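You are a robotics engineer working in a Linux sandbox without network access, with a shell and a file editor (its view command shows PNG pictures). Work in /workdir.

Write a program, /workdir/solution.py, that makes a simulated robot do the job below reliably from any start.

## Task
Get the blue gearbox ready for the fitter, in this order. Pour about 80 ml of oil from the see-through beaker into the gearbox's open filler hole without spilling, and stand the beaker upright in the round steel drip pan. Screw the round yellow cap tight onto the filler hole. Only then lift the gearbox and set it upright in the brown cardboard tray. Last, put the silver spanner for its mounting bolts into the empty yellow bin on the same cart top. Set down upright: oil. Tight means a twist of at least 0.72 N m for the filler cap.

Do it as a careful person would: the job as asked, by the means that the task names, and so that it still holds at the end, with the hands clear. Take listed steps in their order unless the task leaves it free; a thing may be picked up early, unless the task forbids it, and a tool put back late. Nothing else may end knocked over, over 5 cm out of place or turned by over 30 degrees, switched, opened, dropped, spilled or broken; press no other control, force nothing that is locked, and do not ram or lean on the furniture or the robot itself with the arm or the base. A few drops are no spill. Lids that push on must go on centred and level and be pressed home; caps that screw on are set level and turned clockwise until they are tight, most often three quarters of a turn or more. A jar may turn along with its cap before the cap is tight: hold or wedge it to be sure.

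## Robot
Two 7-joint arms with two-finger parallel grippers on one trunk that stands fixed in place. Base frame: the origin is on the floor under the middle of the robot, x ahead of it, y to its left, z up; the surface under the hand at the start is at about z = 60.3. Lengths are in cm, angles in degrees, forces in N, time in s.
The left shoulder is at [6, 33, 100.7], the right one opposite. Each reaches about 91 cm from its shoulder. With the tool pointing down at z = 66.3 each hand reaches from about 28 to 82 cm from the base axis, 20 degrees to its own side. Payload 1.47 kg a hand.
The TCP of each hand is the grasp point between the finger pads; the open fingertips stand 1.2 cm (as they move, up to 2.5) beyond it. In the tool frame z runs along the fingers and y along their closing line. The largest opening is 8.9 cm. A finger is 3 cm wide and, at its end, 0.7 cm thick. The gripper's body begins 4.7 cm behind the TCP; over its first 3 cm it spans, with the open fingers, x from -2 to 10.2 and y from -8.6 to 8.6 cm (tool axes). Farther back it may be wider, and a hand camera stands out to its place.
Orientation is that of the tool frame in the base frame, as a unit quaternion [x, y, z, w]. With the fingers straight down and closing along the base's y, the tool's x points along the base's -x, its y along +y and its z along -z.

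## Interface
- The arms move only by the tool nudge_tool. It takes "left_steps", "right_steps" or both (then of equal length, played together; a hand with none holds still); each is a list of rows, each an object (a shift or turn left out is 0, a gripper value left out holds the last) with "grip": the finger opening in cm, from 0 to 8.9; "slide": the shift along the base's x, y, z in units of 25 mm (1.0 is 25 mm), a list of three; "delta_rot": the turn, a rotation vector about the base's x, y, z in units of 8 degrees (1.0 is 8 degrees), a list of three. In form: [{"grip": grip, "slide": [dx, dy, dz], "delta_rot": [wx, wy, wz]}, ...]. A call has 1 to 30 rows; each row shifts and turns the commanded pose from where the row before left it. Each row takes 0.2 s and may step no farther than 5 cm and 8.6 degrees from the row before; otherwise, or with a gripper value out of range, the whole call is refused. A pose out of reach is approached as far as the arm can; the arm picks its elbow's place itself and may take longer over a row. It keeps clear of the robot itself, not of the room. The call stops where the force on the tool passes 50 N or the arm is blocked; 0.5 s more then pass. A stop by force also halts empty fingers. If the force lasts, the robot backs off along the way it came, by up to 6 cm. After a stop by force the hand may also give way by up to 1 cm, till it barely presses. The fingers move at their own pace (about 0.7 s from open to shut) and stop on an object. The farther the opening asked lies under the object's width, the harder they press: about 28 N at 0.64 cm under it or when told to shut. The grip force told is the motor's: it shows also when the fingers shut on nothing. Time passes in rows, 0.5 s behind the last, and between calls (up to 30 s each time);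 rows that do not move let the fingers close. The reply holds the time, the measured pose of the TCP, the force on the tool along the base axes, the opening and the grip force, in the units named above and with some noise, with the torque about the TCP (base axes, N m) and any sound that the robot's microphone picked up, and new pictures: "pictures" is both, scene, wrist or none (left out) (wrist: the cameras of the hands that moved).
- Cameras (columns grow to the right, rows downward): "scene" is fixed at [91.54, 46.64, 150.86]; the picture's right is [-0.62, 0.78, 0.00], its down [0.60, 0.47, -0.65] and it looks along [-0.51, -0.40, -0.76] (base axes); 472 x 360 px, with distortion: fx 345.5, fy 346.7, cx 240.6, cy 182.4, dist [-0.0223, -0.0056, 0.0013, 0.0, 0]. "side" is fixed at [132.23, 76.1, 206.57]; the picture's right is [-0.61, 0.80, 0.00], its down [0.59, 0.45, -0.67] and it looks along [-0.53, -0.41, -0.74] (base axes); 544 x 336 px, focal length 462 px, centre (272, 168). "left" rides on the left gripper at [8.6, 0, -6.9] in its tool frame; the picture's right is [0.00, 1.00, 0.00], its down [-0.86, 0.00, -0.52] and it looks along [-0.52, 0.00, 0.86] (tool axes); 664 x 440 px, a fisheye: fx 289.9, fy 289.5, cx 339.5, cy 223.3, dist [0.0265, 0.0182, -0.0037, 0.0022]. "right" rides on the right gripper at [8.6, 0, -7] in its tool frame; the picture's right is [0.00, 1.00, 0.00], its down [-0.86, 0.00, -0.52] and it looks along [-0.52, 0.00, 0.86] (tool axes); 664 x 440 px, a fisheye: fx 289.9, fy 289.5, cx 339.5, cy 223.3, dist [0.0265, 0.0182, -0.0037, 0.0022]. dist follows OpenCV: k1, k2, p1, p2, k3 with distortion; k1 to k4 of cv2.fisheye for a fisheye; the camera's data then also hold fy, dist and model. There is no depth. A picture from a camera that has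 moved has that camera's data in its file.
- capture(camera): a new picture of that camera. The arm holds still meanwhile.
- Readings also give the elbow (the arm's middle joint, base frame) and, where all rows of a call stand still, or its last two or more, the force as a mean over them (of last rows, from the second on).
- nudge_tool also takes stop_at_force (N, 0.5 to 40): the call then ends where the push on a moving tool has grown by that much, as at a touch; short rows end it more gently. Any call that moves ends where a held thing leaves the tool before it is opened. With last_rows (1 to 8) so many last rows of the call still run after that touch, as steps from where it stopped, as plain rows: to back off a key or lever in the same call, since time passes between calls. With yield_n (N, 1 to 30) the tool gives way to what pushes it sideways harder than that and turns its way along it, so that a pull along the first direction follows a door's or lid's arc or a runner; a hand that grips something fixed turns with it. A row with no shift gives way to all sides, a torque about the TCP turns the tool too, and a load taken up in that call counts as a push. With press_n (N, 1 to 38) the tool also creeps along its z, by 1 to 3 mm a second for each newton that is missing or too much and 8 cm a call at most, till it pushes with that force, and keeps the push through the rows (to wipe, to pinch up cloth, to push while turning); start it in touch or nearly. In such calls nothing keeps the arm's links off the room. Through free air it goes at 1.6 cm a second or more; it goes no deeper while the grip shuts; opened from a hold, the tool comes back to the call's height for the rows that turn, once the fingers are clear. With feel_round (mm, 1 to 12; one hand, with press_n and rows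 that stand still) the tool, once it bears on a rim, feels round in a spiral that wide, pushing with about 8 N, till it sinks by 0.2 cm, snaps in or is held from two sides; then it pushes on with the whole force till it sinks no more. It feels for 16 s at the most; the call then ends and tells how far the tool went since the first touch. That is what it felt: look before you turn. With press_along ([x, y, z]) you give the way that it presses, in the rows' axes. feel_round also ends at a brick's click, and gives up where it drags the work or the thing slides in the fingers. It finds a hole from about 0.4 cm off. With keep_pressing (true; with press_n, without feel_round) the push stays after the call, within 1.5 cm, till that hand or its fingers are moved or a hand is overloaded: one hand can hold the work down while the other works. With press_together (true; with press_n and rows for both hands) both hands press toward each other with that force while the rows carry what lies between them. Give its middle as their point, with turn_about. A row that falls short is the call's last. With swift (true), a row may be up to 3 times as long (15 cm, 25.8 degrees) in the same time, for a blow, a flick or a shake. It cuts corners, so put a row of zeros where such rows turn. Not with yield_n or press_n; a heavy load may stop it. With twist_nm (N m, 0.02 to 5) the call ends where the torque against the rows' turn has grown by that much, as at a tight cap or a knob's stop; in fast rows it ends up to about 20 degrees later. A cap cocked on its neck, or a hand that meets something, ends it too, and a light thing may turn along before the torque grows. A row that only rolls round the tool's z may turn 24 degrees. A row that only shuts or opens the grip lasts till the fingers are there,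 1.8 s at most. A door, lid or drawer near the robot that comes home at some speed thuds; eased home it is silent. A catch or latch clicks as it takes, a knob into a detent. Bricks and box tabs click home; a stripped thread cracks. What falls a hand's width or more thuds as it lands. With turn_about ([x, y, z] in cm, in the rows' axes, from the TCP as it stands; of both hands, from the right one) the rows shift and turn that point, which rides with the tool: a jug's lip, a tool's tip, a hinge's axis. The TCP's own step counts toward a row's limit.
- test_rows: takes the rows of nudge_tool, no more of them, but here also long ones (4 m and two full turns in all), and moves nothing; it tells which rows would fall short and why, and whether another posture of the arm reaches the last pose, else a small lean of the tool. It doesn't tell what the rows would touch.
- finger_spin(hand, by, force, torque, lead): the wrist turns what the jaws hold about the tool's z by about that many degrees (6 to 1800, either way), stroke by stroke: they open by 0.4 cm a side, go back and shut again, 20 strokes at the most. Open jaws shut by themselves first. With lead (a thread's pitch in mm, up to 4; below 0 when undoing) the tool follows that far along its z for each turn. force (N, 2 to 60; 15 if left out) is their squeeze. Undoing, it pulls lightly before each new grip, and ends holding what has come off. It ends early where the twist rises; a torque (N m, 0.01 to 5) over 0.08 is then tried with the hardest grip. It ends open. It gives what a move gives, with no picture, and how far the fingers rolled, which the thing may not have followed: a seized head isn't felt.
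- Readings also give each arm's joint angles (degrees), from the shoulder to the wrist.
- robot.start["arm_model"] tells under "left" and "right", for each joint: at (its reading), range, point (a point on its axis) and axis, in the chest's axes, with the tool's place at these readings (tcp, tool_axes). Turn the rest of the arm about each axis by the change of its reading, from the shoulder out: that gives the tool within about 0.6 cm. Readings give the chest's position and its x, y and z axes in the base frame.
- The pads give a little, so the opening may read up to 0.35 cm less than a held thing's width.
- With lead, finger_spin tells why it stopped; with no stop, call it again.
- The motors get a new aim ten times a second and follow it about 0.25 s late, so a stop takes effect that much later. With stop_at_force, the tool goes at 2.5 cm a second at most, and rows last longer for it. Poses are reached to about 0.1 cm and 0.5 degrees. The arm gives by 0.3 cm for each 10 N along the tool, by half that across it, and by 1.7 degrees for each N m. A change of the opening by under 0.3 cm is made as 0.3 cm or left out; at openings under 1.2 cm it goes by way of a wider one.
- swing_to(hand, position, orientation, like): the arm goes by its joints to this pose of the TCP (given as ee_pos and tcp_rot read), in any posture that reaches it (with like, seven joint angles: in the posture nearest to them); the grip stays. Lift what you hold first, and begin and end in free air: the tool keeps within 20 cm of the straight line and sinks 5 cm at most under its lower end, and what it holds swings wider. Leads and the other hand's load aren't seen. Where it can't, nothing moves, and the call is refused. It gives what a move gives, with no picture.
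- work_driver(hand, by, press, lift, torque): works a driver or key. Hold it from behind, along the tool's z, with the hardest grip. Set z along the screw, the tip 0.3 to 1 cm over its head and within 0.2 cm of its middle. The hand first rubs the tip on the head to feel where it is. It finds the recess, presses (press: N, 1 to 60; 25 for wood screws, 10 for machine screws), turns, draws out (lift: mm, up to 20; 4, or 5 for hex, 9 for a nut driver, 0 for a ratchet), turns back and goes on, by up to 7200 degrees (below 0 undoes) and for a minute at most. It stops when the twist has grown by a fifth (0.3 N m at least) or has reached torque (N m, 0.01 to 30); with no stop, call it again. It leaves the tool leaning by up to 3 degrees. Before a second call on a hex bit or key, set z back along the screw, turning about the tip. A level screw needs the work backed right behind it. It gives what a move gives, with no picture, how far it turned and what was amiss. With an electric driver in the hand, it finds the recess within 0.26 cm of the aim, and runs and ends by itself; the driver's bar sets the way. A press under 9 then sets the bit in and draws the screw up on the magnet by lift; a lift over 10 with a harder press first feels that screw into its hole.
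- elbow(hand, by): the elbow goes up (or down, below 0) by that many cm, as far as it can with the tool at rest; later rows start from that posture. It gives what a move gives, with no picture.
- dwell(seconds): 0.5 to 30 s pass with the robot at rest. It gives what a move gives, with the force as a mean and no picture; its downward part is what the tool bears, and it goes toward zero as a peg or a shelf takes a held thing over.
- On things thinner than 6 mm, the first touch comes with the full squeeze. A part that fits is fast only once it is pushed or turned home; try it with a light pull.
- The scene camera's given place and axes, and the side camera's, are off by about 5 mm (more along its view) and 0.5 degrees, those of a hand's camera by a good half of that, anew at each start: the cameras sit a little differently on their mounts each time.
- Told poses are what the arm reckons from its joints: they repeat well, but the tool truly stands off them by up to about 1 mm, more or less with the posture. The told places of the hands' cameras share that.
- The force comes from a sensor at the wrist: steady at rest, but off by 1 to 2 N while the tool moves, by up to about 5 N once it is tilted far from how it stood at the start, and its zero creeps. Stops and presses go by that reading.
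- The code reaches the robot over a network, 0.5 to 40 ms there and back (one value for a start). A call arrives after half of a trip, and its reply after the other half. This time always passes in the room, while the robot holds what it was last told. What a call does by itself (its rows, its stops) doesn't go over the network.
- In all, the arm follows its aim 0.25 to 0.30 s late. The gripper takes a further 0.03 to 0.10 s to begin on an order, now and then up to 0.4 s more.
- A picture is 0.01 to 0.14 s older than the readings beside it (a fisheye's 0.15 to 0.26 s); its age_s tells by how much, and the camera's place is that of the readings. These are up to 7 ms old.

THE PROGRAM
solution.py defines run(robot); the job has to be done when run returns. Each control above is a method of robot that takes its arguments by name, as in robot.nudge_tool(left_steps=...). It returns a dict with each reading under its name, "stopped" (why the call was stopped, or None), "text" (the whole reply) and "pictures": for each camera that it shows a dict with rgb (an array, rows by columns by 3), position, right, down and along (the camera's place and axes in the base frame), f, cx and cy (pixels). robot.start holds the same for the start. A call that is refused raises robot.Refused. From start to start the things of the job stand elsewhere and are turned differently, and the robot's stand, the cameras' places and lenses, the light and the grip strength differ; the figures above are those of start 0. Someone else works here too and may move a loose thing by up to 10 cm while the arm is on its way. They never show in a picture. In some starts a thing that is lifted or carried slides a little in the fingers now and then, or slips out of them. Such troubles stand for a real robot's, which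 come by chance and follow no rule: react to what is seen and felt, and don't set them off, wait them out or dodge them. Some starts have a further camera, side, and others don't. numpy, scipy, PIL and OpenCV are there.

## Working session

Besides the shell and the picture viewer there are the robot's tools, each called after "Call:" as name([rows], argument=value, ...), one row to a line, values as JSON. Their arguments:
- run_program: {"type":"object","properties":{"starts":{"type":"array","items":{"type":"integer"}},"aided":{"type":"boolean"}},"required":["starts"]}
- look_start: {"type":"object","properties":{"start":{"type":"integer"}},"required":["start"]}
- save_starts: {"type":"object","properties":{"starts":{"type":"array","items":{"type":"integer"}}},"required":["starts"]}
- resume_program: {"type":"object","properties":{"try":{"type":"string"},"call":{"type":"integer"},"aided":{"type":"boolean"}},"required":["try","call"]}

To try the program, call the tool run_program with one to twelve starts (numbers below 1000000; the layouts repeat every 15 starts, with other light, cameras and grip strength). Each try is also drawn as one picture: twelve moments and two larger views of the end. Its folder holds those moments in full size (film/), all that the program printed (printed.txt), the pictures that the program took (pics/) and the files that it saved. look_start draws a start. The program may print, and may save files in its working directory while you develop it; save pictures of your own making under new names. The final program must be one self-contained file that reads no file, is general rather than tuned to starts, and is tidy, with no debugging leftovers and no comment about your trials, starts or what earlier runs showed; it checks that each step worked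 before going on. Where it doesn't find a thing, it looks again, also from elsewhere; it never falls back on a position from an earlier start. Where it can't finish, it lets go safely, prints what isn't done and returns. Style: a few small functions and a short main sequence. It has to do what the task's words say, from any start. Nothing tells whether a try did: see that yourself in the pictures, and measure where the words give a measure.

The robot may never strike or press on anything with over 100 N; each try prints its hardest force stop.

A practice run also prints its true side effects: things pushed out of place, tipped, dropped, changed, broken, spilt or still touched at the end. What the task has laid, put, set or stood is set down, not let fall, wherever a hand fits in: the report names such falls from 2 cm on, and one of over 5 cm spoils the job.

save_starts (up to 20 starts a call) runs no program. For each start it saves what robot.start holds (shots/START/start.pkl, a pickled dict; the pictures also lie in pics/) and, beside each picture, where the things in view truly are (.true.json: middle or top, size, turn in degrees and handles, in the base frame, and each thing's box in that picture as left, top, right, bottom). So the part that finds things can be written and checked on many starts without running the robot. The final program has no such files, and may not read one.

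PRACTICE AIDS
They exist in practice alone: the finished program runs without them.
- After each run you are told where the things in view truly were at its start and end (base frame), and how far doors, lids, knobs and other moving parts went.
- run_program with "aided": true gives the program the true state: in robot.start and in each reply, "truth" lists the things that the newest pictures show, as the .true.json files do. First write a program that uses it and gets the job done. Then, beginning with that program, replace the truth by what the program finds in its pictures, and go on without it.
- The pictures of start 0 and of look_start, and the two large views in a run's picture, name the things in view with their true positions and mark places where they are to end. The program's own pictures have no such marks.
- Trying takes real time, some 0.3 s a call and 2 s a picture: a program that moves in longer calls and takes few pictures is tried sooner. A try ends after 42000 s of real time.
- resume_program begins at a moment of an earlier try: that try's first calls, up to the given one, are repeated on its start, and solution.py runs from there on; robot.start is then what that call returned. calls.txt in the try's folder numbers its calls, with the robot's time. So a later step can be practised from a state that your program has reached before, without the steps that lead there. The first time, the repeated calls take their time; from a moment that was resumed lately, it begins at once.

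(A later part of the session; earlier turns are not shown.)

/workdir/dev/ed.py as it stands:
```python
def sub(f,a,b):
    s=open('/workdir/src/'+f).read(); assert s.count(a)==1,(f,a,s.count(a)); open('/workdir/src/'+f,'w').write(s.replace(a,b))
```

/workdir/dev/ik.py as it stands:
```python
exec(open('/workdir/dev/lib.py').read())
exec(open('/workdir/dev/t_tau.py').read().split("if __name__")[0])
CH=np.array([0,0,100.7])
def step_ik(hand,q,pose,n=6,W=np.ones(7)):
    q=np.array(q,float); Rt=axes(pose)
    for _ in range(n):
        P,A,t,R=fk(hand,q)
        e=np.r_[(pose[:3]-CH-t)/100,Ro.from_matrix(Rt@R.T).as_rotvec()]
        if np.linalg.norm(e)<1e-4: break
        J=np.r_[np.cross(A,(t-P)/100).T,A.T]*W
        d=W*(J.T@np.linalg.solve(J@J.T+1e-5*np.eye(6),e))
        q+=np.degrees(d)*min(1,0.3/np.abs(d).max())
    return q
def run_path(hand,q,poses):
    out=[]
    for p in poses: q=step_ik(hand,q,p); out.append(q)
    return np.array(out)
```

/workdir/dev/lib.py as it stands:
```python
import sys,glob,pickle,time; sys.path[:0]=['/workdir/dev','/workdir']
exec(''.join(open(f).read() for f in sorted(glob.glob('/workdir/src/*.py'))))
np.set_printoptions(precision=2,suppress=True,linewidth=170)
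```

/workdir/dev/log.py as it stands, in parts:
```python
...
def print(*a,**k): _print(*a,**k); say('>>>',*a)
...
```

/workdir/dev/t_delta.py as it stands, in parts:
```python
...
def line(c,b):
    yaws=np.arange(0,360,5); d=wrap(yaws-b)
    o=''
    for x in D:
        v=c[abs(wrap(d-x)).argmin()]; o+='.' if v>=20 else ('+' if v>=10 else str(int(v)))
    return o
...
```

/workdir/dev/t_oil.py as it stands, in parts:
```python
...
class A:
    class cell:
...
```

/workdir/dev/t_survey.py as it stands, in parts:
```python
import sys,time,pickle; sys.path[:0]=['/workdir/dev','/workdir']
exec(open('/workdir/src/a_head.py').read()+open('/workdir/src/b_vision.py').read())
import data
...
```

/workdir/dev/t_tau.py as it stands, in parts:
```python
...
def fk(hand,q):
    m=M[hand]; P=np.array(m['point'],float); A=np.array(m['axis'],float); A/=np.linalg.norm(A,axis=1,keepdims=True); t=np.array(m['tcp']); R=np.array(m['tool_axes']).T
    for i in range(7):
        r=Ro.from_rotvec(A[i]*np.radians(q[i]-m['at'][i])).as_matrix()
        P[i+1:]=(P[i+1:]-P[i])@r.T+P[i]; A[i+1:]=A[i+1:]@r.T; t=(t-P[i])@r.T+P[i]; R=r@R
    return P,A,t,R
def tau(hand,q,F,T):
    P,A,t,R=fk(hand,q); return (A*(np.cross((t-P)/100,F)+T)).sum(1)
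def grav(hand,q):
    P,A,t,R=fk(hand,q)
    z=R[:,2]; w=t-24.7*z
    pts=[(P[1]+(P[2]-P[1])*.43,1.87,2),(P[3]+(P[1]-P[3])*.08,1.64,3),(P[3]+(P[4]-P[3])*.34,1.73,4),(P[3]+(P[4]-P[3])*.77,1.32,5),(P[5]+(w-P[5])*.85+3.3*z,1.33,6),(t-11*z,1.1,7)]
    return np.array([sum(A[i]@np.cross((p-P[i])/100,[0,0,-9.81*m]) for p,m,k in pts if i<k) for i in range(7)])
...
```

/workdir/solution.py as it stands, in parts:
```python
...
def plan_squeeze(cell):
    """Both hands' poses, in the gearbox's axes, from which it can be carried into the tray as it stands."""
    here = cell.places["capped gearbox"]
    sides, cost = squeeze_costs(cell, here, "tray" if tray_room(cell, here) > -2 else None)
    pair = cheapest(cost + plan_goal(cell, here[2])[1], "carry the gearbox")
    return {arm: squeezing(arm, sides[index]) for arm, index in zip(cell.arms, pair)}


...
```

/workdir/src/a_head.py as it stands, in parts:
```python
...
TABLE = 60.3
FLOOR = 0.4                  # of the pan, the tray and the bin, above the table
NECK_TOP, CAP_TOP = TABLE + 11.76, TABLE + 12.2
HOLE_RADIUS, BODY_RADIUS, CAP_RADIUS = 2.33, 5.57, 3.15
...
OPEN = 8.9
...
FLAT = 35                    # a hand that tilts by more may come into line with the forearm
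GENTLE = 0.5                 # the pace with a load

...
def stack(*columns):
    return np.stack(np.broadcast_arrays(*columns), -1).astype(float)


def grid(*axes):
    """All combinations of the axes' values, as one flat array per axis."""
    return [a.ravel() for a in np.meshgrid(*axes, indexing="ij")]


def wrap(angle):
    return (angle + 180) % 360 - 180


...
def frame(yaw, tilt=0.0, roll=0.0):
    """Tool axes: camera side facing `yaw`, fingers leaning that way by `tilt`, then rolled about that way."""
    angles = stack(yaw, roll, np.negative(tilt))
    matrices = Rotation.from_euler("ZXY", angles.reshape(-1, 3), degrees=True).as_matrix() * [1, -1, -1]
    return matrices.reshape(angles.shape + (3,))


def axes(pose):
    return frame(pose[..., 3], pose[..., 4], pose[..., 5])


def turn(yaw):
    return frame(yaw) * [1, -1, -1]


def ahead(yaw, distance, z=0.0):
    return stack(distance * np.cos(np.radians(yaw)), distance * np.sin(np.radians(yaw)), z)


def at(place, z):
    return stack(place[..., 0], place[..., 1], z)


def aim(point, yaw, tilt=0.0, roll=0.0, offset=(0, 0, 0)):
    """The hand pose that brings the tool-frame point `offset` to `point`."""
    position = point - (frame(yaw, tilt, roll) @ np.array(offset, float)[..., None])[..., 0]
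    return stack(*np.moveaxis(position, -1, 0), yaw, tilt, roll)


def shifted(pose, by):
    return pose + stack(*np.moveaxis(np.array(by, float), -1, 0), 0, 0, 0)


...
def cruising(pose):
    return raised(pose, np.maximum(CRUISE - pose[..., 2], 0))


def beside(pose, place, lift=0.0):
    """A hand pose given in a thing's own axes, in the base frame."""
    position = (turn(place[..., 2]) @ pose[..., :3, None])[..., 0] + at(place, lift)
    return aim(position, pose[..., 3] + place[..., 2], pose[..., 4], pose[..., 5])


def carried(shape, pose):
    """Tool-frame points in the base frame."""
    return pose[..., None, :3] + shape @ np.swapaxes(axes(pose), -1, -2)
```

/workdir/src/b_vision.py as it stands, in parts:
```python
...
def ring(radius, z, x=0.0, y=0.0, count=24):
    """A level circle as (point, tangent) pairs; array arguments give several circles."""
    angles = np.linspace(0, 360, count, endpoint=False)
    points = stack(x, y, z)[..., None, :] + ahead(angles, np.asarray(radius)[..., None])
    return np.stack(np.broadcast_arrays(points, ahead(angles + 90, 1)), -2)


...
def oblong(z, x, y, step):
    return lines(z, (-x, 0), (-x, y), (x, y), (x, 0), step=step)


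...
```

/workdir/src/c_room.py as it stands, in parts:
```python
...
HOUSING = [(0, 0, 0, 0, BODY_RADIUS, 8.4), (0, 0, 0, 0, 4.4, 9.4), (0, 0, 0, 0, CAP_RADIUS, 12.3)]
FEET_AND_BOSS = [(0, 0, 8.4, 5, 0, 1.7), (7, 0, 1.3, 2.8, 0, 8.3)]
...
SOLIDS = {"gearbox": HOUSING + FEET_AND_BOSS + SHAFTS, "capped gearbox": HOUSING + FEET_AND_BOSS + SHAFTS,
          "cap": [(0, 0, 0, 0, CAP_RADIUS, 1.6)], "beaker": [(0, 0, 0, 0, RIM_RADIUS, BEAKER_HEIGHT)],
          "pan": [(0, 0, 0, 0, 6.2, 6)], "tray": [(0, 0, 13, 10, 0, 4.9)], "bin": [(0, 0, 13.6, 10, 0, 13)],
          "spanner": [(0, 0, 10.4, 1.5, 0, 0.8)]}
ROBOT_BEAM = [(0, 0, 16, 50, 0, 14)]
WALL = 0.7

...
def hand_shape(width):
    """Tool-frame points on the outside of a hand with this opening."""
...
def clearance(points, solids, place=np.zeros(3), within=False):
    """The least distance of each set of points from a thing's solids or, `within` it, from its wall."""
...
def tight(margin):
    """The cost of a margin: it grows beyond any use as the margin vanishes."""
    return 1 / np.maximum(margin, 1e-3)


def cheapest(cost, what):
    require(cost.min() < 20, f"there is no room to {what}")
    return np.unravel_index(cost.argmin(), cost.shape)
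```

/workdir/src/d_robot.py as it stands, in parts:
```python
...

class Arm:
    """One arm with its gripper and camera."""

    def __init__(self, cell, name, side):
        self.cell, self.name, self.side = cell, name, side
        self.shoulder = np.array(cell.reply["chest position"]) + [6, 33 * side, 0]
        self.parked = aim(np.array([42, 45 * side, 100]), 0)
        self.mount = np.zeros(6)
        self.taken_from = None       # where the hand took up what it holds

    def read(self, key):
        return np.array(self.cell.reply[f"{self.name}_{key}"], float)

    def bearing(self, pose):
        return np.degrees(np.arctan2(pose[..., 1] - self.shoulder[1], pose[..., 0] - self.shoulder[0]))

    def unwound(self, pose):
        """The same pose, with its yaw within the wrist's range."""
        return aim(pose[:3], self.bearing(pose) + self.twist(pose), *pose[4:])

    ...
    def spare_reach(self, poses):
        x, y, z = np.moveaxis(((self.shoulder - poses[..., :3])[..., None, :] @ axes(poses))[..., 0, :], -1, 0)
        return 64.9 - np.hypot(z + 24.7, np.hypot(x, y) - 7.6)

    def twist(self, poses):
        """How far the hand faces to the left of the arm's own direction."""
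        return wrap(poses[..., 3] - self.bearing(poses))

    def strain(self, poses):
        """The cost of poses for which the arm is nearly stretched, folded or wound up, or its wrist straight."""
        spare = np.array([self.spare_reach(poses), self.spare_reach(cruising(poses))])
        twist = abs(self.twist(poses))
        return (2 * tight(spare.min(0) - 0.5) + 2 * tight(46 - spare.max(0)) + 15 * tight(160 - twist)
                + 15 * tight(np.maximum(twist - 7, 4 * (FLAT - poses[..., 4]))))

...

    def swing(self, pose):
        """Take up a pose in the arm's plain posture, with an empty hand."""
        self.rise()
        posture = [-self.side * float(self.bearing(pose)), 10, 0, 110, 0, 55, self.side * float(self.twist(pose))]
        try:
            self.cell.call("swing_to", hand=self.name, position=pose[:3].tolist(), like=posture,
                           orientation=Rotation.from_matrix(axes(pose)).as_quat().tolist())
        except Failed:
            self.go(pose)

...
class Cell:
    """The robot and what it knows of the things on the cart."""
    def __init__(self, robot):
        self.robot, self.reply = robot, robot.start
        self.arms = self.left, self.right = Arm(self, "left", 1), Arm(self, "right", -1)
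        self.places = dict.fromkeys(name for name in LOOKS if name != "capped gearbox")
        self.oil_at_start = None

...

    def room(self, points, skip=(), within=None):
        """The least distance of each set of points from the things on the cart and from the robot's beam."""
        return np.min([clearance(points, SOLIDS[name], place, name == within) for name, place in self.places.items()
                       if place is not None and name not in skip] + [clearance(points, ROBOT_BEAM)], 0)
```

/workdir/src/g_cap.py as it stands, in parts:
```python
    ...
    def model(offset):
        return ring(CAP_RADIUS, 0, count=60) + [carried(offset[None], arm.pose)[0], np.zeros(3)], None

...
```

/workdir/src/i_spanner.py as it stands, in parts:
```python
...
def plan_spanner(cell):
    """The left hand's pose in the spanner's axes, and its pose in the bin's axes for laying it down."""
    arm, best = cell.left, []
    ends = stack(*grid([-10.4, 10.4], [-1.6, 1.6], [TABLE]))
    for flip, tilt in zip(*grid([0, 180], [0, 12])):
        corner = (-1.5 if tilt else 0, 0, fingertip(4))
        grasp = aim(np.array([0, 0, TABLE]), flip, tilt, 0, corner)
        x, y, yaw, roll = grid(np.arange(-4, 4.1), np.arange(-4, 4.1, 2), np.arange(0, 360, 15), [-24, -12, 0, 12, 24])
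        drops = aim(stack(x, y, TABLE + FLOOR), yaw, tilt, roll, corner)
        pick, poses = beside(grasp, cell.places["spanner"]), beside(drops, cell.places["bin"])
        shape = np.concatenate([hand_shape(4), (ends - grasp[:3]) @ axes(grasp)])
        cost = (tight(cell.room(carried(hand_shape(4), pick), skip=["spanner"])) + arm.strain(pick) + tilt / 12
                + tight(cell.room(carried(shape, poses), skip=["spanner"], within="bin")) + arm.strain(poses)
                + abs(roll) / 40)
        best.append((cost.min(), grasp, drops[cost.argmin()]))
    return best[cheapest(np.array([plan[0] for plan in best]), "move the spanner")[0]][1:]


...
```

```bash
cd /workdir; cp -r src /workdir/dev/src_squeeze; cat > src/h_carry.py <<'E'


# ---------------------------------------------------------------- the gearbox

WEIGHT = 21.5                        # N: too much for one hand, so one takes the cap and the other a shaft
OPENINGS = OPEN, 4.5                 # of the hand at the cap and of the hand at the shaft
STAND_OFF = 3                        # hands come down and leave this far behind their grips
LOW, OVER_WALL = 2.5, 7              # lifts above the cart
FOOTPRINT = np.concatenate([oblong(TABLE, 8.4, 5, 1.5)[:, 0], ring(BODY_RADIUS, TABLE)[:, 0],
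                            stack([10.5, 12.6, 0, 0], [0, 0, 8, 11], TABLE + 3.7)])


def carrying_grasps():
    """Poses in the gearbox's axes: on the cap, on a shaft, and the cost of each pair of them."""
    caps = aim(np.array([0, 0, CAP_TOP]), *grid(np.arange(0, 360, 15), [0, 15, 30, 42]))
    shaft, tilt, roll = grid([0, 90], [20, 32, 44, 56], [-36, -24, -12, 0, 12, 24, 36])
    shafts = aim(ahead(shaft, np.where(shaft, 9.2, 11.1), TABLE + 4.8), shaft + 180, tilt, roll, (0, 0, 1.2))
    cap_hands, shaft_hands = (carried(hand_shape(width), poses) for width, poses in zip(OPENINGS, (caps, shafts)))
    apart = np.array([[cdist(a, b).min() for b in shaft_hands] for a in cap_hands])
    return caps, shafts, 3 * tight(apart - 4) + 0.2 * tight(clearance(shaft_hands, HOUSING + FEET_AND_BOSS))


CAP_GRASPS, SHAFT_GRASPS, CROWDING = carrying_grasps()


def footprints(places):
    return FOOTPRINT @ np.swapaxes(turn(places[..., 2]), -1, -2) + at(places, 0)[..., None, :]


def tray_room(cell, places, within=True):
    """The least distance of the gearbox from the tray's wall, seen from above."""
    return clearance(footprints(places) * [1, 1, 0] + [0, 0, TABLE], SOLIDS["tray"], cell.places["tray"], within)


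def tray_spots(cell, yaw):
    """The two places in which the gearbox fits the tray, each turned the short way from this yaw."""
    yaws = yaw + wrap(cell.places["tray"][2] + np.array([0, 180]) - yaw)
    return at(cell.places["tray"][:2] - (turn(yaws) @ [2.1, 2.7, 0])[:, :2], yaws)


def route(cell, here, there):
    """The gearbox's stations (x, y, yaw, lift) from one place to another: low, except near the tray."""
    places = np.linspace(here, there, 2 + int(max(np.hypot(*(there - here)[:2]) / 4, abs(there - here)[2] / 10)))
    lifts = np.interp(tray_room(cell, places, within=False), [4, 10], [OVER_WALL, LOW])
    floors = FLOOR * (tray_room(cell, places) > -2)
    return np.c_[[here, *places, there], [floors[0], *lifts, floors[-1]]]


def best_grips(cell, stations):
    """The cost of carrying the gearbox along a route, and the grasps for it: on the cap, then on a shaft."""
    caps, shafts = (beside(grasps[:, None], stations, stations[:, 3]) for grasps in (CAP_GRASPS, SHAFT_GRASPS))
    load = footprints(stations) + stack(0, 0, stations[:, 3:])
    room = (tight(cell.room(carried(hand_shape(OPENINGS[1]), shafts), skip=["capped gearbox"])).max(1)
            + tight(cell.room(load, skip=["capped gearbox"])[1:]).max())

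    def toil(arm, poses):
        return (arm.strain(poses) + 8 * tight(arm.spare_reach(poses) - 1) + 15 * tight(arm.bend(poses) - 8)).max(1)

    cost = np.array([toil(upper, caps)[:, None] + toil(lower, shafts) + room + CROWDING
                     + 10 * tight((lower.side * (wrist(shafts) - wrist(caps)[:, None])[..., 1]).min(-1) - 8)
                     for upper, lower in (cell.arms, cell.arms[::-1])])
    upper, cap, shaft = np.unravel_index(cost.argmin(), cost.shape)
    return cost.min(), {cell.arms[upper]: CAP_GRASPS[cap], cell.arms[1 - upper]: SHAFT_GRASPS[shaft]}


def plan_carry(cell):
    """The next place for the gearbox: in the tray or, if it has to be turned far, first on the way there."""
    def into_tray(place):
        return min((best_grips(cell, route(cell, place, spot))[0], *spot) for spot in tray_spots(cell, place[2]))

    here = cell.places["capped gearbox"]
    plans = [into_tray(here)]
    for way, swivel in zip(*grid([0.05, 0.25, 0.45], np.arange(-135, 136, 15))):
        spot = at(here + way * (cell.places["tray"] - here), here[2] + swivel)
        cost = 2 + best_grips(cell, route(cell, here, spot))[0] / 2
        if cost < min(12, min(plans)[0]) and tray_room(cell, spot, within=False) > 0:
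            plans.append((cost + into_tray(spot)[0], *spot))
    plans = np.array(plans)
    return plans[cheapest(plans[:, 0] / 1.5, "carry the gearbox")][1:]
E
python3 - <<'E'
import sys; sys.path.insert(0,'/workdir/dev')
from ed import sub
sub('a_head.py','''def carried(shape, pose):''','''def backed_off(pose, distance):
    return shifted(pose, -distance * axes(pose)[..., 2])


def wrist(pose):
    return backed_off(pose, 24.7)[..., :3]


def carried(shape, pose):''')
sub('c_room.py','ROBOT_BEAM = [(0, 0, 16, 50, 0, 14)]','ROBOT_BEAM = [(0, 0, 16, 50, 0, 14)]\nHOLLOW = "tray", "bin"')
sub('d_robot.py','''    def room(self, points, skip=(), within=None):
        """The least distance of each set of points from the things on the cart and from the robot's beam."""
        return np.min([clearance(points, SOLIDS[name], place, name == within) for name, place in self.places.items()
                       if place is not None and name not in skip] + [clearance(points, ROBOT_BEAM)], 0)''','''    def room(self, points, skip=()):
        """The least distance of each set of points from the things on the cart and from the robot's beam."""
        gaps = [np.max([clearance(points, SOLIDS[name], place, within) for within in {False, name in HOLLOW}], 0)
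                for name, place in self.places.items() if place is not None and name not in skip]
        return np.min([*gaps, clearance(points, ROBOT_BEAM)], 0)''')
sub('d_robot.py','''    def strain(self, poses):''','''    def bend(self, poses):
        """The angle by which the hand points down or aside from the forearm's line."""
        reach, span = wrist(poses) - self.shoulder, np.clip(64.9 - self.spare_reach(poses), 6, 64.9)
        dip = (np.arctan2(-reach[..., 2], np.hypot(reach[..., 0], reach[..., 1]) - 7.6)
               + np.arccos((span ** 2 + 344) / (70.3 * span)) + 0.22)
        forearm = frame(self.bearing(wrist(poses)), 90 - np.degrees(dip))
        up, aside, _ = np.moveaxis((axes(poses)[..., None, :, 2] @ forearm)[..., 0, :], -1, 0)
        return np.degrees(np.hypot(aside, np.minimum(up, 0)))

    def strain(self, poses):''')
sub('d_robot.py','''        return (2 * tight(spare.min(0) - 0.5) + 2 * tight(46 - spare.max(0)) + 15 * tight(160 - twist)
                + 15 * tight(np.maximum(twist - 7, 4 * (FLAT - poses[..., 4]))))''','''        other_arm = np.linalg.norm((wrist(poses) - self.shoulder * [1, -1, 1])[..., :2], axis=-1)
        return (2 * tight(spare.min(0) - 0.5) + 2 * tight(46 - spare.max(0)) + 15 * tight(160 - twist)
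                + 15 * tight(np.maximum(twist - 7, 4 * (FLAT - poses[..., 4]))) + 4 * tight(other_arm - 21))''')
sub('i_spanner.py',', skip=["spanner"], within="bin")',', skip=["spanner"])')
E
cat > dev/t_carry.py <<'E'
exec(open('/workdir/dev/ik.py').read())
T=pickle.load(open('/workdir/dev/truths.pkl','rb'))
class R: start={'chest position':[0,0,100.7]}
np.set_printoptions(precision=0)
def mk(t):
    c=Cell(R); c.places={k:np.array(v,float) for k,v in t.items()}; c.places['bin'][2]+=90
    c.places['beaker']=c.places['pan']; c.places['capped gearbox']=c.places.pop('gearbox'); del c.places['cap']; return c
def sim(c,st,G):
    s=''
    fine=np.concatenate([np.linspace(a,b,4)[:-1] for a,b in zip(st,st[1:])]+[st[-1:]])
    for k,(a,g) in enumerate(G.items()):
        P=beside(g,fine,fine[:,3]); p0=cruising(backed_off(P[0],3))
        like=[-a.side*a.bearing(p0),10,0,110,0,55,a.side*a.twist(p0)]
        q=step_ik(a.name,like,p0,80)
        Q=run_path(a.name,q,np.concatenate([np.linspace(p0,P[0],8),P]))[8:]
        j2=max(abs(tau(a.name,x,np.array([0,0,-(13,10)[k]]),np.zeros(3))+grav(a.name,x))[1] for x in Q)
        s+=f' | {a.name[0]} {g[3]%360:.0f},{g[4]:.0f},{g[5]:.0f} sp{a.spare_reach(P).min():.0f} b{a.bend(P).min():.0f} q3[{Q[:,2].min():.0f},{Q[:,2].max():.0f}] q5[{Q[:,4].min():.0f},{Q[:,4].max():.0f}] q6>{Q[:,5].min():.0f} q7<{abs(Q[:,6]).max():.0f} dq{abs(np.diff(Q,axis=0)).max():.0f} j2 {j2:.0f}'
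    return s
if __name__=='__main__':
  extra=[float(x) for x in sys.argv[1:]] or [0]
  for n,t in T.items():
   for e in extra:
    c=mk(t); c.places['capped gearbox'][2]+=e
    for i in range(3):
        t0=time.time(); h=c.places['capped gearbox']
        try: g=plan_carry(c)
        except Failed as f: print(n,e,f); break
        st=route(c,h,g); cost,G=best_grips(c,st); done=tray_room(c,g)>0
        print(n,'TRAY' if done else 'hop ',h,g,f'c{cost:.1f} {time.time()-t0:.0f}s',sim(c,st,G))
        c.places['capped gearbox']=g
        if done: break
E
OMP_NUM_THREADS=1 python3 dev/t_carry.py
```

```text
Traceback (most recent call last):
  File "/workdir/dev/t_carry.py", line 1, in <module>
    exec(open('/workdir/dev/ik.py').read())
    ~~~~^^^^^^^^^^^^^^^^^^^^^^^^^^^^^^^^^^^
  File "<string>", line 1, in <module>
  File "<string>", line 2, in <module>
  File "<string>", line 1037, in <module>
NameError: name 'pack_gearbox' is not defined
```

```bash
cd /workdir; cat >> src/h_carry.py <<'E'


def pack_gearbox(cell):
    pass
E
python3 - <<'E'
s=open('/workdir/dev/t_carry.py').read()
s=s.replace("""        q=step_ik(a.name,like,p0,80)
""","""        q=step_ik(a.name,[-a.side*a.bearing(a.parked),-18,0,130,0,68,a.side*a.twist(a.parked)],a.parked,80)
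        q=run_path(a.name,q,np.linspace(a.parked,a.unwound(p0),40))[-1]
""")
open('/workdir/dev/t_carry.py','w').write(s)
E
OMP_NUM_THREADS=1 python3 dev/t_carry.py
```

```text
0 hop  [  30.   -6. -124.] [  39.   -4. -109.] c7.3 9s  | l 90,42,0 sp33 b23 q3[129,139] q5[9,12] q6>-37 q7<49 dq3 j2 22 | r 270,44,-36 sp13 b46 q3[-136,-131] q5[2,9] q6>29 q7<176 dq4 j2 29
0 TRAY [  39.   -4. -109.] [ 64.   4. -95.] c7.7 8s  | l 15,42,0 sp14 b34 q3[-15,-4] q5[75,100] q6>34 q7<146 dq3 j2 40 | r 180,32,12 sp9 b32 q3[-18,-14] q5[59,104] q6>35 q7<146 dq5 j2 39
1 hop  [ 45.  -5. 175.] [ 47.  -5. 235.] c6.7 10s  | l 45,42,0 sp13 b30 q3[6,13] q5[39,102] q6>21 q7<142 dq5 j2 37 | r 270,44,-24 sp11 b37 q3[-133,-121] q5[-7,11] q6>-29 q7<149 dq5 j2 31
1 TRAY [ 47.  -5. 235.] [ 71.   0. 256.] c8.9 7s  | l 30,42,0 sp8 b35 q3[-4,8] q5[64,81] q6>32 q7<136 dq3 j2 44 | r 180,32,12 sp7 b29 q3[-17,-11] q5[59,115] q6>29 q7<140 dq5 j2 41
2 TRAY [ 36. -12. -82.] [ 74.  -8. -96.] c14.3 12s  | l 60,30,0 sp4 b11 q3[141,187] q5[-7,3] q6>-5 q7<48 dq4 j2 47 | r 180,56,0 sp5 b45 q3[-37,-29] q5[81,93] q6>79 q7<180 dq4 j2 42
3 TRAY [36.  3. -1.] [62. -0.  0.] c9.1 7s  | r 90,42,0 sp13 b32 q3[-22,-13] q5[74,112] q6>31 q7<150 dq5 j2 40 | l 270,32,0 sp13 b30 q3[-23,-16] q5[68,103] q6>33 q7<162 dq6 j2 37
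4 hop  [ 27.  -6. -18.] [ 48.  -7. -93.] c6.4 11s  | l 15,0,0 sp14 b23 q3[38,52] q5[-49,-35] q6>30 q7<86 dq4 j2 33 | r 180,56,-36 sp16 b50 q3[-137,-116] q5[-0,33] q6>-5 q7<185 dq5 j2 25
4 TRAY [ 48.  -7. -93.] [ 70.  -6. -90.] c9.1 7s  | l 15,42,0 sp6 b28 q3[-1,14] q5[59,103] q6>18 q7<139 dq6 j2 45 | r 180,44,0 sp6 b40 q3[-17,-14] q5[67,87] q6>52 q7<161 dq5 j2 41
5 0 there is no room to carry the gearbox
6 0 there is no room to carry the gearbox
7 hop  [  35.   -4. -170.] [  54.   -7. -125.] c10.0 9s  | l 60,42,0 sp21 b21 q3[-8,-5] q5[82,111] q6>20 q7<147 dq5 j2 37 | r 270,32,-12 sp6 b30 q3[-47,-42] q5[68,115] q6>51 q7<179 dq8 j2 39
7 TRAY [  54.   -7. -125.] [ 74. -10. -77.] c22.9 6s  | l 15,42,0 sp3 b27 q3[1,15] q5[46,52] q6>24 q7<120 dq4 j2 48 | r 180,44,-24 sp2 b14 q3[-44,-31] q5[-90,-16] q6>-80 q7<45 dq34 j2 41
8 hop  [ 40. -20. -47.] [  50.  -17. -107.] c5.7 11s  | l 15,15,0 sp11 b23 q3[27,50] q5[-51,-45] q6>32 q7<62 dq4 j2 36 | r 180,56,-36 sp14 b50 q3[-138,-121] q5[3,31] q6>-9 q7<189 dq5 j2 27
8 TRAY [  50.  -17. -107.] [ 76.  -6. -90.] c14.2 11s  | l 30,42,0 sp4 b23 q3[9,43] q5[41,55] q6>-7 q7<102 dq3 j2 47 | r 180,44,-12 sp4 b40 q3[-52,-42] q5[96,115] q6>69 q7<177 dq6 j2 42
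9 hop  [  46.   -4. -177.] [  47.   -4. -132.] c11.1 6s  | l 45,42,0 sp15 b33 q3[5,12] q5[43,90] q6>26 q7<138 dq4 j2 36 | r 270,44,-12 sp10 b40 q3[-30,-25] q5[61,105] q6>54 q7<177 dq5 j2 37
9 TRAY [  47.   -4. -132.] [ 64. -13. -87.] c9.8 5s  | l 15,42,0 sp9 b26 q3[1,7] q5[53,67] q6>22 q7<133 dq4 j2 44 | r 180,32,12 sp7 b25 q3[-23,-13] q5[51,126] q6>26 q7<140 dq8 j2 40
10 0 there is no room to carry the gearbox
11 hop  [ 36. -16.   2.] [ 38. -15. -43.] c5.5 10s  | r 135,42,0 sp29 b38 q3[-18,-16] q5[45,86] q6>45 q7<164 dq3 j2 25 | l 270,56,0 sp10 b39 q3[-47,-38] q5[95,137] q6>73 q7<154 dq5 j2 36
11 TRAY [ 38. -15. -43.] [ 70.  -7. -99.] c11.5 9s  | l 60,30,0 sp7 b16 q3[132,185] q5[2,11] q6>10 q7<83 dq4 j2 45 | r 180,56,0 sp9 b49 q3[-12,-7] q5[40,80] q6>63 q7<167 dq3 j2 40
12 0 there is no room to carry the gearbox
13 0 there is no room to carry the gearbox
14 hop  [  36.   -9. -127.] [  54.   -4. -127.] c6.6 11s  | l 45,42,0 sp20 b24 q3[-14,-4] q5[84,125] q6>24 q7<149 dq3 j2 36 | r 180,20,36 sp22 b34 q3[-7,-4] q5[58,78] q6>43 q7<114 dq4 j2 31
14 TRAY [  54.   -4. -127.] [ 74.   4. -87.] c11.4 7s  | l 15,42,0 sp7 b37 q3[4,12] q5[46,57] q6>36 q7<125 dq3 j2 44 | r 180,44,-12 sp4 b17 q3[-138,-128] q5[-9,7] q6>-55 q7<101 dq9 j2 39
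```

```bash
cd /workdir; cat > dev/t_fit.py <<'E'
exec(open('/workdir/dev/ik.py').read())
rng=np.random.default_rng(0); X=[];Y=[]
for i in range(400):
    q=np.array([0,rng.uniform(0,75),rng.uniform(-25,25),rng.uniform(30,130),rng.uniform(-90,90),rng.uniform(-30,70),0])
    P,A,t,R=fk('left',q); lever=lambda p: abs(A[1]@np.cross((p-P[1])/100,[0,0,1]))
    X.append([lever(P[3]),lever(P[4]),lever(t)]); Y.append(abs(grav('left',q)[1]))
X=np.array(X);Y=np.array(Y); w=np.linalg.lstsq(X,Y,rcond=None)[0]; print(w,np.std(X@w-Y))
E
python3 dev/t_fit.py; grep -h "swing_to" runs/018_start[02]/log.txt | cut -c1-200 | head -20
```

```text
[37.6 33.9  6.2] 0.4486348321847621
#1 t4 r6 trial/survey/swing swing_to | L0 [47.0 27.0 95.0 0.0 -0.1 -0.1] F[0.0 -0.1 0.4] T[0.02 0.0 0.0] w8.88 g0.0 q[10 -9 -1 130 0 60 8]
#2 t8 r6 trial/survey/swing swing_to | R0 [47.0 -19.0 95.0 -0.2 -0.2 0.2] F[-0.1 -0.2 0.0] T[0.03 -0.01 0.0] w8.88 g0.1 q[15 -6 4 126 1 60 18]
#29 t59 r4 trial/calibrate_cameras/park/swing swing_to | L0 [42.0 45.0 100.0 0.2 -0.0 -0.1] F[0.1 -0.1 0.5] T[0.02 0.01 0.0] w8.88 g0.1 q[-17 -19 -1 130 0 68 -18]
#45 t83 r3 trial/calibrate_cameras/park/swing swing_to | R0 [42.0 -45.1 100.0 -0.3 0.0 -0.2] F[-0.2 -0.3 0.2] T[0.04 -0.01 -0.01] w8.88 g0.2 q[-18 -19 0 130 0 68 -18]
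#100 t179 r5 trial/get_clear/park/swing swing_to | L0 [42.0 45.0 100.0 -0.1 -0.1 -0.1] F[0.3 0.3 0.1] T[-0.03 0.05 0.0] w8.88 g0.2 q[-19 -18 0 130 0 68 -19]
#150 t270 r3 trial/get_clear/park/swing swing_to | R0 [41.9 -45.1 100.0 -0.2 0.1 -0.1] F[0.1 -0.4 0.3] T[0.06 0.01 0.01] w8.88 g0.1 q[-18 -19 0 130 0 68 -18]
#192 t328 r4 trial/get_clear/park/swing swing_to | L0 [42.0 45.0 100.0 -0.1 -0.0 0.0] F[0.2 0.0 0.1] T[0.0 0.03 0.01] w8.88 g0.0 q[-17 -19 -1 130 0 68 -18]
#193 t331 r5 trial/get_clear/park/swing swing_to | R0 [42.0 -45.0 100.0 0.2 0.1 0.2] F[0.4 -1.0 0.5] T[0.15 0.07 0.0] w7.47 g0.0 q[-18 -18 -1 130 0 68 -19]
#219 t381 r9 trial/pack_gearbox/slide_gearbox/park/swing swing_to | R0 [42.0 -45.0 100.0 -0.3 -0.1 0.2] F[0.6 -0.7 0.6] T[0.1 0.09 0.01] w8.88 g0.0 q[-18 -18 -1 130 0 68 -18]
#265 t448 r4 trial/get_clear/park/swing swing_to | L0 [42.0 45.0 100.0 -0.0 0.1 -0.1] F[0.6 0.1 0.0] T[-0.01 0.09 0.02] w8.88 g0.0 q[-17 -19 -1 130 0 68 -18]
#266 t451 r3 trial/get_clear/park/swing swing_to | R0 [41.9 -45.0 100.0 -0.0 -0.1 0.1] F[-0.1 -0.4 0.7] T[0.07 -0.03 -0.01] w8.88 g0.0 q[-17 -18 -2 130 0 68 -18]
#302 t512 r2 trial/get_clear/park/swing swing_to | L0 [42.0 45.0 100.0 0.0 0.2 0.1] F[0.3 0.4 -0.1] T[-0.07 0.04 0.0] w5.49 g0.1 q[-17 -19 -1 130 0 68 -18]
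#1 t4 r4 trial/survey/swing swing_to | L0 [47.0 27.0 95.0 -0.0 0.1 0.0] F[-0.6 0.2 -0.1] T[-0.02 -0.09 0.01] w8.89 g0.1 q[13 -10 -4 130 -1 59 9]
#2 t8 r4 trial/survey/swing swing_to | R0 [47.0 -19.0 95.0 0.1 -0.0 -0.1] F[0.4 0.2 0.1] T[-0.04 0.06 0.0] w8.89 g0.0 q[21 -6 -2 126 0 60 19]
#29 t59 r4 trial/calibrate_cameras/park/swing swing_to | L0 [42.0 45.0 100.0 -0.2 0.1 -0.2] F[0.2 0.4 -0.3] T[-0.05 0.02 0.01] w8.89 g0.1 q[-18 -19 -1 130 0 68 -19]
#45 t84 r3 trial/calibrate_cameras/park/swing swing_to | R0 [42.0 -45.0 100.0 -0.0 0.0 0.1] F[0.1 0.4 0.1] T[-0.06 0.03 0.0] w8.89 g0.0 q[-18 -18 -1 130 0 68 -18]
#89 t180 r4 trial/get_clear/park/swing swing_to | L0 [42.0 45.0 100.0 -0.0 0.0 0.0] F[0.0 0.0 -0.5] T[0.02 -0.01 0.01] w8.89 g0.0 q[-18 -18 -1 130 0 68 -18]
#139 t271 r3 trial/get_clear/park/swing swing_to | R0 [42.0 -45.1 100.1 -0.1 -0.2 0.1] F[0.2 0.3 0.6] T[-0.05 0.03 0.0] w8.89 g0.0 q[-20 -18 1 130 0 69 -19]
#178 t324 r3 trial/get_clear/park/swing swing_to | L0 [42.0 45.0 100.0 0.2 0.2 -0.2] F[-0.2 0.1 -0.4] T[-0.01 -0.03 0.01] w8.89 g0.1 q[-17 -19 -2 130 0 68 -18]
#179 t327 r4 trial/get_clear/park/swing swing_to | R0 [42.0 -45.0 100.0 0.1 -0.1 0.2] F[-0.1 0.4 0.8] T[-0.06 0.0 0.01] w7.49 g0.0 q[-20 -18 2 130 1 68 -19]
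```

```bash
cd /workdir; python3 - <<'E'
import sys,re; sys.path.insert(0,'/workdir/dev')
from ed import sub
s=open('/workdir/src/d_robot.py').read()
a=s.index('    def bend(self'); b=s.index('    def strain(self')
s=s[:a]+s[b:]
open('/workdir/src/d_robot.py','w').write(s)
sub('d_robot.py','''class Arm:
    """One arm with its gripper and camera."""
''','''class Linkage:
    """An arm's seven joints. Its methods work on many postures at once."""

    def __init__(self, model, chest):
        self.points = np.array([*model["point"], model["tcp"]]) + chest
        self.rest, self.ways, self.limits = (np.array(model[key], float) for key in ("at", "axis", "range"))
        self.tool = np.array(model["tool_axes"]).T

    def links(self, joints):
        """The points of the joints and the tool, the joints' axes, and the tool's axes."""
        spin, points, ways = np.eye(3), [self.points[0] + 0 * joints[:, :3]], []
        for way, link, angle in zip(self.ways, np.diff(self.points, axis=0), (joints - self.rest).T):
            spin = spin @ Rotation.from_rotvec(way * angle[:, None], degrees=True).as_matrix()
            ways.append(spin @ way)
            points.append(points[-1] + spin @ link)
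        return np.stack(points, 1), np.stack(ways, 1), spin @ self.tool

    def reach(self, joints, poses, rounds):
        """The postures that come of moving to these poses with the least joint motion, and how far they miss."""
        for _ in range(rounds):
            points, ways, tool = self.links(joints)
            miss = np.c_[(poses[:, :3] - points[:, -1]) / 100,
                         Rotation.from_matrix(axes(poses) @ np.swapaxes(tool, 1, 2)).as_rotvec()]
            effect = np.concatenate([np.cross(ways, points[:, -1:] - points[:, :-1]) / 100, ways], -1)
            step = (effect @ np.linalg.solve(np.swapaxes(effect, 1, 2) @ effect + 1e-4 * np.eye(6), miss[..., None]))[..., 0]
            joints = joints + np.degrees(step) / np.maximum(abs(step).max(1, keepdims=True) / 0.4, 1)
        return joints, 100 * np.linalg.norm(miss, axis=1)

    def strength(self, joints):
        """The load that the shoulder can bear at the tool, beside the arm's own weight."""
        points, ways, _ = self.links(joints)
        elbow, wrist, tool = abs(np.cross(points[:, [3, 4, 7]] - points[:, 1:2], ways[:, 1:2])[..., 2]).T / 100
        return (SHOULDER_TORQUE - 37.6 * elbow - 33.9 * wrist) / np.maximum(tool, 0.3) - 6.2


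class Arm:
    """One arm with its gripper and camera."""
''')
sub('d_robot.py','''        self.parked =''','''        self.linkage = Linkage(cell.reply["arm_model"][name], cell.reply["chest position"])
        self.parked =''')
sub('d_robot.py','''    def swing(self, pose):''','''    def plain_posture(self, poses):
        return stack(-self.side * self.bearing(poses), 10, 0, 110, 0, 55, self.side * self.twist(poses))

    def swing(self, pose):''')
sub('a_head.py','GENTLE = 0.5 ','SHOULDER_TORQUE = 48.5       # N m\nGENTLE = 0.5 ')
sub('h_carry.py','[0, 15, 30, 42]','[0, 15, 30, 45, 58]')
E
cat > dev/t_goal.py <<'E'
exec(open('/workdir/dev/ik.py').read())
T=pickle.load(open('/workdir/dev/truths.pkl','rb'))
class R: start={'chest position':[0,0,100.7],'arm_model':M}
np.set_printoptions(precision=0)
def mk(t):
    c=Cell(R); c.places={k:np.array(v,float) for k,v in t.items()}; c.places['bin'][2]+=90
    c.places['beaker']=c.places['pan']; c.places['capped gearbox']=c.places.pop('gearbox'); del c.places['cap']; return c
if __name__=='__main__':
 for n,t in T.items():
  c=mk(t)
  for g in tray_spots(c,0):
    for up,lo in (c.arms,c.arms[::-1]):
        out=[]
        for a,G,w in ((up,CAP_GRASPS,OPEN),(lo,SHAFT_GRASPS,4.5)):
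            P=beside(G,g,FLOOR); q,m=a.linkage.reach(a.plain_posture(P),P,25)
            room=c.room(carried(hand_shape(w),P),skip=['capped gearbox'])
            lim=(np.minimum(q-a.linkage.limits[:,0],a.linkage.limits[:,1]-q)).min(1)
            s=np.where((m<.1)&(room>.3)&(lim>15)&(q[:,3]>30),a.linkage.strength(q),-9)
            out.append((s,q,room,a.linkage.links(q)[0],P))
        d=np.linalg.norm(out[0][3][:,None,3:7,None]-out[1][3][None,:,None,3:7],axis=-1).min((2,3))
        sc=np.minimum(out[0][0][:,None]-2,out[1][0])+.2*(out[0][0][:,None]+out[1][0])-9*(CROWDING>3)-9*(d<18)
        i,j=np.unravel_index(sc.argmax(),sc.shape)
        if min(out[0][0][i],out[1][0][j])>0: print(n,g,'cap',up.name[0],f'{out[0][0][i]:.0f}N',wrap(out[0][4][i,3:]),out[0][1][i],f'| {out[1][0][j]:.0f}N',SHAFT_GRASPS[j,3:],out[1][1][j],f'room {out[1][2][j]:.1f} crowd {CROWDING[i,j]:.1f} d {d[i,j]:.0f}')
E
OMP_NUM_THREADS=1 python3 dev/t_goal.py
```

```text
0 [69. -1. 85.] cap l 45N [-5. 58.  0.] [ 74.  80. -58.  98. -11. -21.  81.] | 84N [270.  56.   0.] [ 92.  88. -64. 107. -40. -12. 130.] room 0.3 crowd 3000.1 d 12
0 [69. -1. 85.] cap r 49N [55. 58.  0.] [-22.  82.  62.  98.  23. -15. -99.] | 86N [270.  56.   0.] [ 91.  89. -58. 114.  -5. -27.  91.] room 0.3 crowd 3000.1 d 20
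0 [ 64.   4. -95.] cap l 76N [-50.  58.   0.] [-31.  82.  62. 115.  12. -29. -88.] | 43N [180.  44. -12.] [ -15.   62.   38.  101.   55.   12. -142.] room 0.5 crowd 2.6 d 32
0 [ 64.   4. -95.] cap r 24N [-35.  58.   0.] [ 59.  66. -19.  72. -54.  53. 124.] | 20N [180.  20. -24.] [ 50.  70. -12.  63. -27.  47. 154.] room 1.2 crowd 3000.2 d 18
1 [75. -5. 76.] cap l 18N [-74.  58.   0.] [   5.   77.   33.   59.   46.   29. -107.] | 49N [270.  56.   0.] [ 75.  78. -53.  94. -56.   4. 136.] room 0.3 crowd 3000.1 d 20
1 [75. -5. 76.] cap r 37N [46. 58.  0.] [-20.  81.  57.  90.  14. -16. -84.] | 42N [270.  56.   0.] [ 71.  83. -45.  98.   6. -31.  57.] room 0.3 crowd 3000.1 d 19
1 [  71.    0. -104.] cap l 41N [-59.  58.   0.] [ -19.   79.   60.   91.   37.   -6. -112.] | 39N [180.  44. -12.] [ -18.   66.   40.   96.   47.    8. -133.] room 0.5 crowd 2.6 d 32
1 [  71.    0. -104.] cap r 43N [ 1. 58.  0.] [ 73.  81. -60.  94. -19. -15.  92.] | 18N [180.  20. -36.] [ 53.  78. -21.  55. -30.  35. 157.] room 0.5 crowd 3000.2 d 1
2 [ 78. -12.  84.] cap l 14N [-51.  58.   0.] [ 18.  92.  42.  39.   8.   4. -60.] | 63N [270.  56.   0.] [ 72.  88. -56. 106.  -2. -25.  84.] room 0.3 crowd 3000.1 d 14
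2 [ 78. -12.  84.] cap r 27N [54. 58.  0.] [ -19.   73.   46.   78.   50.   11. -116.] | 28N [270.  56.   0.] [ 71.  90. -54.  73. -16.  -4.  91.] room 0.3 crowd 3000.1 d 21
2 [ 74.  -8. -96.] cap l 25N [-51.  58.   0.] [ -0.  82.  50.  76.   8. -13. -69.] | 27N [180.  44. -12.] [ -15.   66.   24.   81.   44.   33. -133.] room 0.5 crowd 2.6 d 32
3 [  67.    5. -180.] cap l 61N [-60.  58.   0.] [ -30.   77.   65.  100.   64.   -7. -142.] | 87N [180.  56.   0.] [ 99.  87. -64. 107. -47. -11. 138.] room 0.6 crowd 3000.2 d 22
3 [  67.    5. -180.] cap r 46N [60. 58.  0.] [-16.  81.  62.  96.  23. -15. -98.] | 102N [180.  56.   0.] [101.  93. -61. 126. -12. -29. 108.] room 0.6 crowd 3000.2 d 20
3 [62. -0.  0.] cap l 81N [-60.  58.   0.] [ -29.   84.   68.  111.   30.  -21. -113.] | 18N [270.  20.  24.] [ 51.  76. -11.  51. -25.  56. 157.] room 0.8 crowd 3000.1 d 3
3 [62. -0.  0.] cap r 81N [60. 58.  0.] [ -30.   84.   69.  111.   31.  -21. -114.] | 33N [270.  44.   0.] [  -5.   58.   20.   94.   50.   36. -127.] room 0.9 crowd 1.8 d 32
4 [ 70.  -6. -90.] cap l 34N [-60.  58.   0.] [-10.  81.  58.  85.  27.  -8. -98.] | 27N [180.  44. -12.] [ -13.   65.   22.   82.   45.   37. -137.] room 0.5 crowd 1.6 d 34
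4 [ 76. -10.  90.] cap l 19N [-60.  58.   0.] [  6.  84.  47.  59.  24.   5. -86.] | 64N [270.  56.   0.] [ 72.  85. -51. 111.   5. -33.  70.] room 0.3 crowd 3000.1 d 19
4 [ 76. -10.  90.] cap r 28N [60. 58.  0.] [ -17.   69.   42.   81.   57.   17. -121.] | 33N [270.  56.   0.] [ 75.  85. -54.  79. -32.   2. 109.] room 0.3 crowd 3000.1 d 21
5 [78. -1. 66.] cap l 24N [-54.  58.   0.] [ -7.  82.  52.  71.  26.  -0. -92.] | 26N [270.  44.  12.] [ 59.  73. -35.  79. -35.  12. 115.] room 0.4 crowd 3000.1 d 11
5 [78. -1. 66.] cap r 26N [51. 58.  0.] [-10.  82.  54.  75.  22.  -5. -89.] | 31N [270.  44.  12.] [ 51.  69. -31.  98.  -8. -23.  29.] room 0.4 crowd 3000.1 d 20
5 [  74.    5. -114.] cap l 37N [-54.  58.   0.] [ -21.   79.   58.   87.   36.   -5. -108.] | 37N [180.  56.   0.] [ -18.   77.   47.   86.   53.   11. -129.] room 0.6 crowd 1.2 d 33
5 [  74.    5. -114.] cap r 27N [ 6. 58.  0.] [ 63.  82. -53.  77. -13. -10.  79.] | 22N [180.  20. -36.] [ 54.  72. -29.  74. -28.  14. 148.] room 0.5 crowd 3000.2 d 5
6 [ 83.   4. 179.] cap l 19N [-46.  58.   0.] [ -4.  85.  48.  58.  18.   2. -80.] | 21N [180.  20.  36.] [ 9. 73. 27. 74. 24.  5. -5.] room 0.5 crowd 3000.2 d 20
6 [ 83.   4. 179.] cap r 14N [44. 58.  0.] [ 12.  93.  41.  38.   8.   4. -59.] | 25N [180.  20. -36.] [ -2.  69.  31.  83.  33.   7. -22.] room 0.5 crowd 3000.2 d 20
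7 [ 80. -13. 103.] cap r 22N [58. 58.  0.] [ -14.   73.   37.   69.   50.   22. -112.] | 17N [180.  44.  12.] [  9.  85.  28.  49.  26.  23. -99.] room 0.5 crowd 2.6 d 32
7 [ 74. -10. -77.] cap l 16N [-77.  58.   0.] [  11.   81.   32.   49.   43.   31. -102.] | 17N [180.  32. -12.] [  -5.   78.   12.   48.   27.   55. -125.] room 1.1 crowd 2.2 d 33
8 [ 76.  -6. -90.] cap l 22N [-45.  58.   0.] [  3.  81.  44.  73.   3. -16. -55.] | 20N [180.  44. -12.] [  -9.   75.   20.   62.   38.   45. -127.] room 0.5 crowd 2.6 d 32
8 [ 81. -10.  90.] cap r 19N [60. 58.  0.] [  -9.   76.   35.   62.   46.   25. -107.] | 23N [270.  56.   0.] [ 64.  89. -50.  64. -25.   6.  98.] room 0.3 crowd 3000.1 d 20
9 [ 64. -13. -87.] cap l 35N [-57.  58.   0.] [ -0.  79.  51.  92.   5. -22. -67.] | 34N [180.  44. -12.] [ -19.   58.   18.   94.   49.   42. -148.] room 0.5 crowd 1.6 d 34
9 [ 70. -17.  93.] cap l 19N [-72.  58.   0.] [ 13.  82.  43.  58.  35.  13. -97.] | 92N [270.  44. -12.] [ 73.  75. -54. 125. -17. -31.  71.] room 0.4 crowd 3000.1 d 20
9 [ 70. -17.  93.] cap r 71N [48. 58.  0.] [ -44.   82.   69.  104.   51.  -13. -133.] | 23N [180.  44.  12.] [   6.   74.   31.   72.   35.   18. -114.] room 0.3 crowd 2.6 d 32
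10 [  76.  -19. -176.] cap r 16N [34.  0.  0.] [ 11.  71.   0.  44.  -0.  65. -23.] | 17N [180.  56.   0.] [ 64.  89. -33.  45. -39.  32. 104.] room 0.6 crowd 1.9 d 28
10 [ 72. -25.   4.] cap r 72N [34. 58.  0.] [ -50.   83.   66.  109.   22.  -22. -102.] | 15N [270.  44.  12.] [ 24.  92.  27.  34.  22.  29. -92.] room 0.4 crowd 3000.1 d 28
11 [ 70.  -7. -99.] cap l 33N [-54.  58.   0.] [ -7.  81.  55.  87.  11. -16. -77.] | 35N [180.  44. -12.] [ -19.   61.   29.   94.   51.   24. -140.] room 0.5 crowd 2.6 d 32
11 [ 75. -12.  81.] cap l 17N [-69.  58.   0.] [ 11.  83.  39.  51.  36.  19. -95.] | 87N [270.  56.   0.] [ 81.  90. -61. 111. -14. -22. 103.] room 0.3 crowd 3000.1 d 19
11 [ 75. -12.  81.] cap r 41N [51. 58.  0.] [ -28.   77.   59.   90.   45.   -3. -118.] | 38N [270.  56.   0.] [ 79.  89. -56.  86. -11. -12.  88.] room 0.3 crowd 3000.1 d 21
12 [ 79. -11. -90.] cap l 15N [-45.  58.   0.] [ 18.  91.  37.  41.   2.  -2. -47.] | 17N [180.  44. -12.] [  -9.   88.   17.   34.   33.   59. -121.] room 0.5 crowd 2.6 d 32
13 [75.  4.  0.] cap r 26N [45. 58.  0.] [ -3.  80.  46.  81.   3. -19. -59.] | 23N [270.  20.  24.] [   1.   64.   18.   86.   16.    7. -104.] room 0.8 crowd 3000.1 d 24
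13 [  79.    9. -180.] cap l 31N [-45.  58.   0.] [-20.  81.  56.  82.  21.  -8. -91.] | 23N [180.  20.  36.] [14. 71. 28. 80. 21. -1.  1.] room 0.5 crowd 3000.2 d 20
13 [  79.    9. -180.] cap r 15N [60. 58.  0.] [ 12.  88.  42.  43.  26.  14. -84.] | 60N [180.  56.   0.] [ 71.  85. -51. 108.   4. -31.  71.] room 0.6 crowd 3000.2 d 20
14 [79.  1. 93.] cap l 21N [-57.  58.   0.] [ -4.  80.  46.  64.  34.   9. -98.] | 43N [270.  56.   0.] [ 72.  88. -55.  92.  -4. -19.  81.] room 0.3 crowd 3000.1 d 19
14 [79.  1. 93.] cap r 22N [48. 58.  0.] [ -5.  84.  51.  68.  14.  -5. -77.] | 17N [180.  44.  12.] [  -3.   83.   21.   48.   34.   44. -117.] room 0.5 crowd 2.6 d 32
14 [ 74.   4. -87.] cap l 37N [-42.  58.   0.] [-17.  79.  52.  94.   5. -23. -68.] | 20N [180.  44. -12.] [  -1.   76.   22.   61.   37.   40. -123.] room 0.5 crowd 2.6 d 32
```

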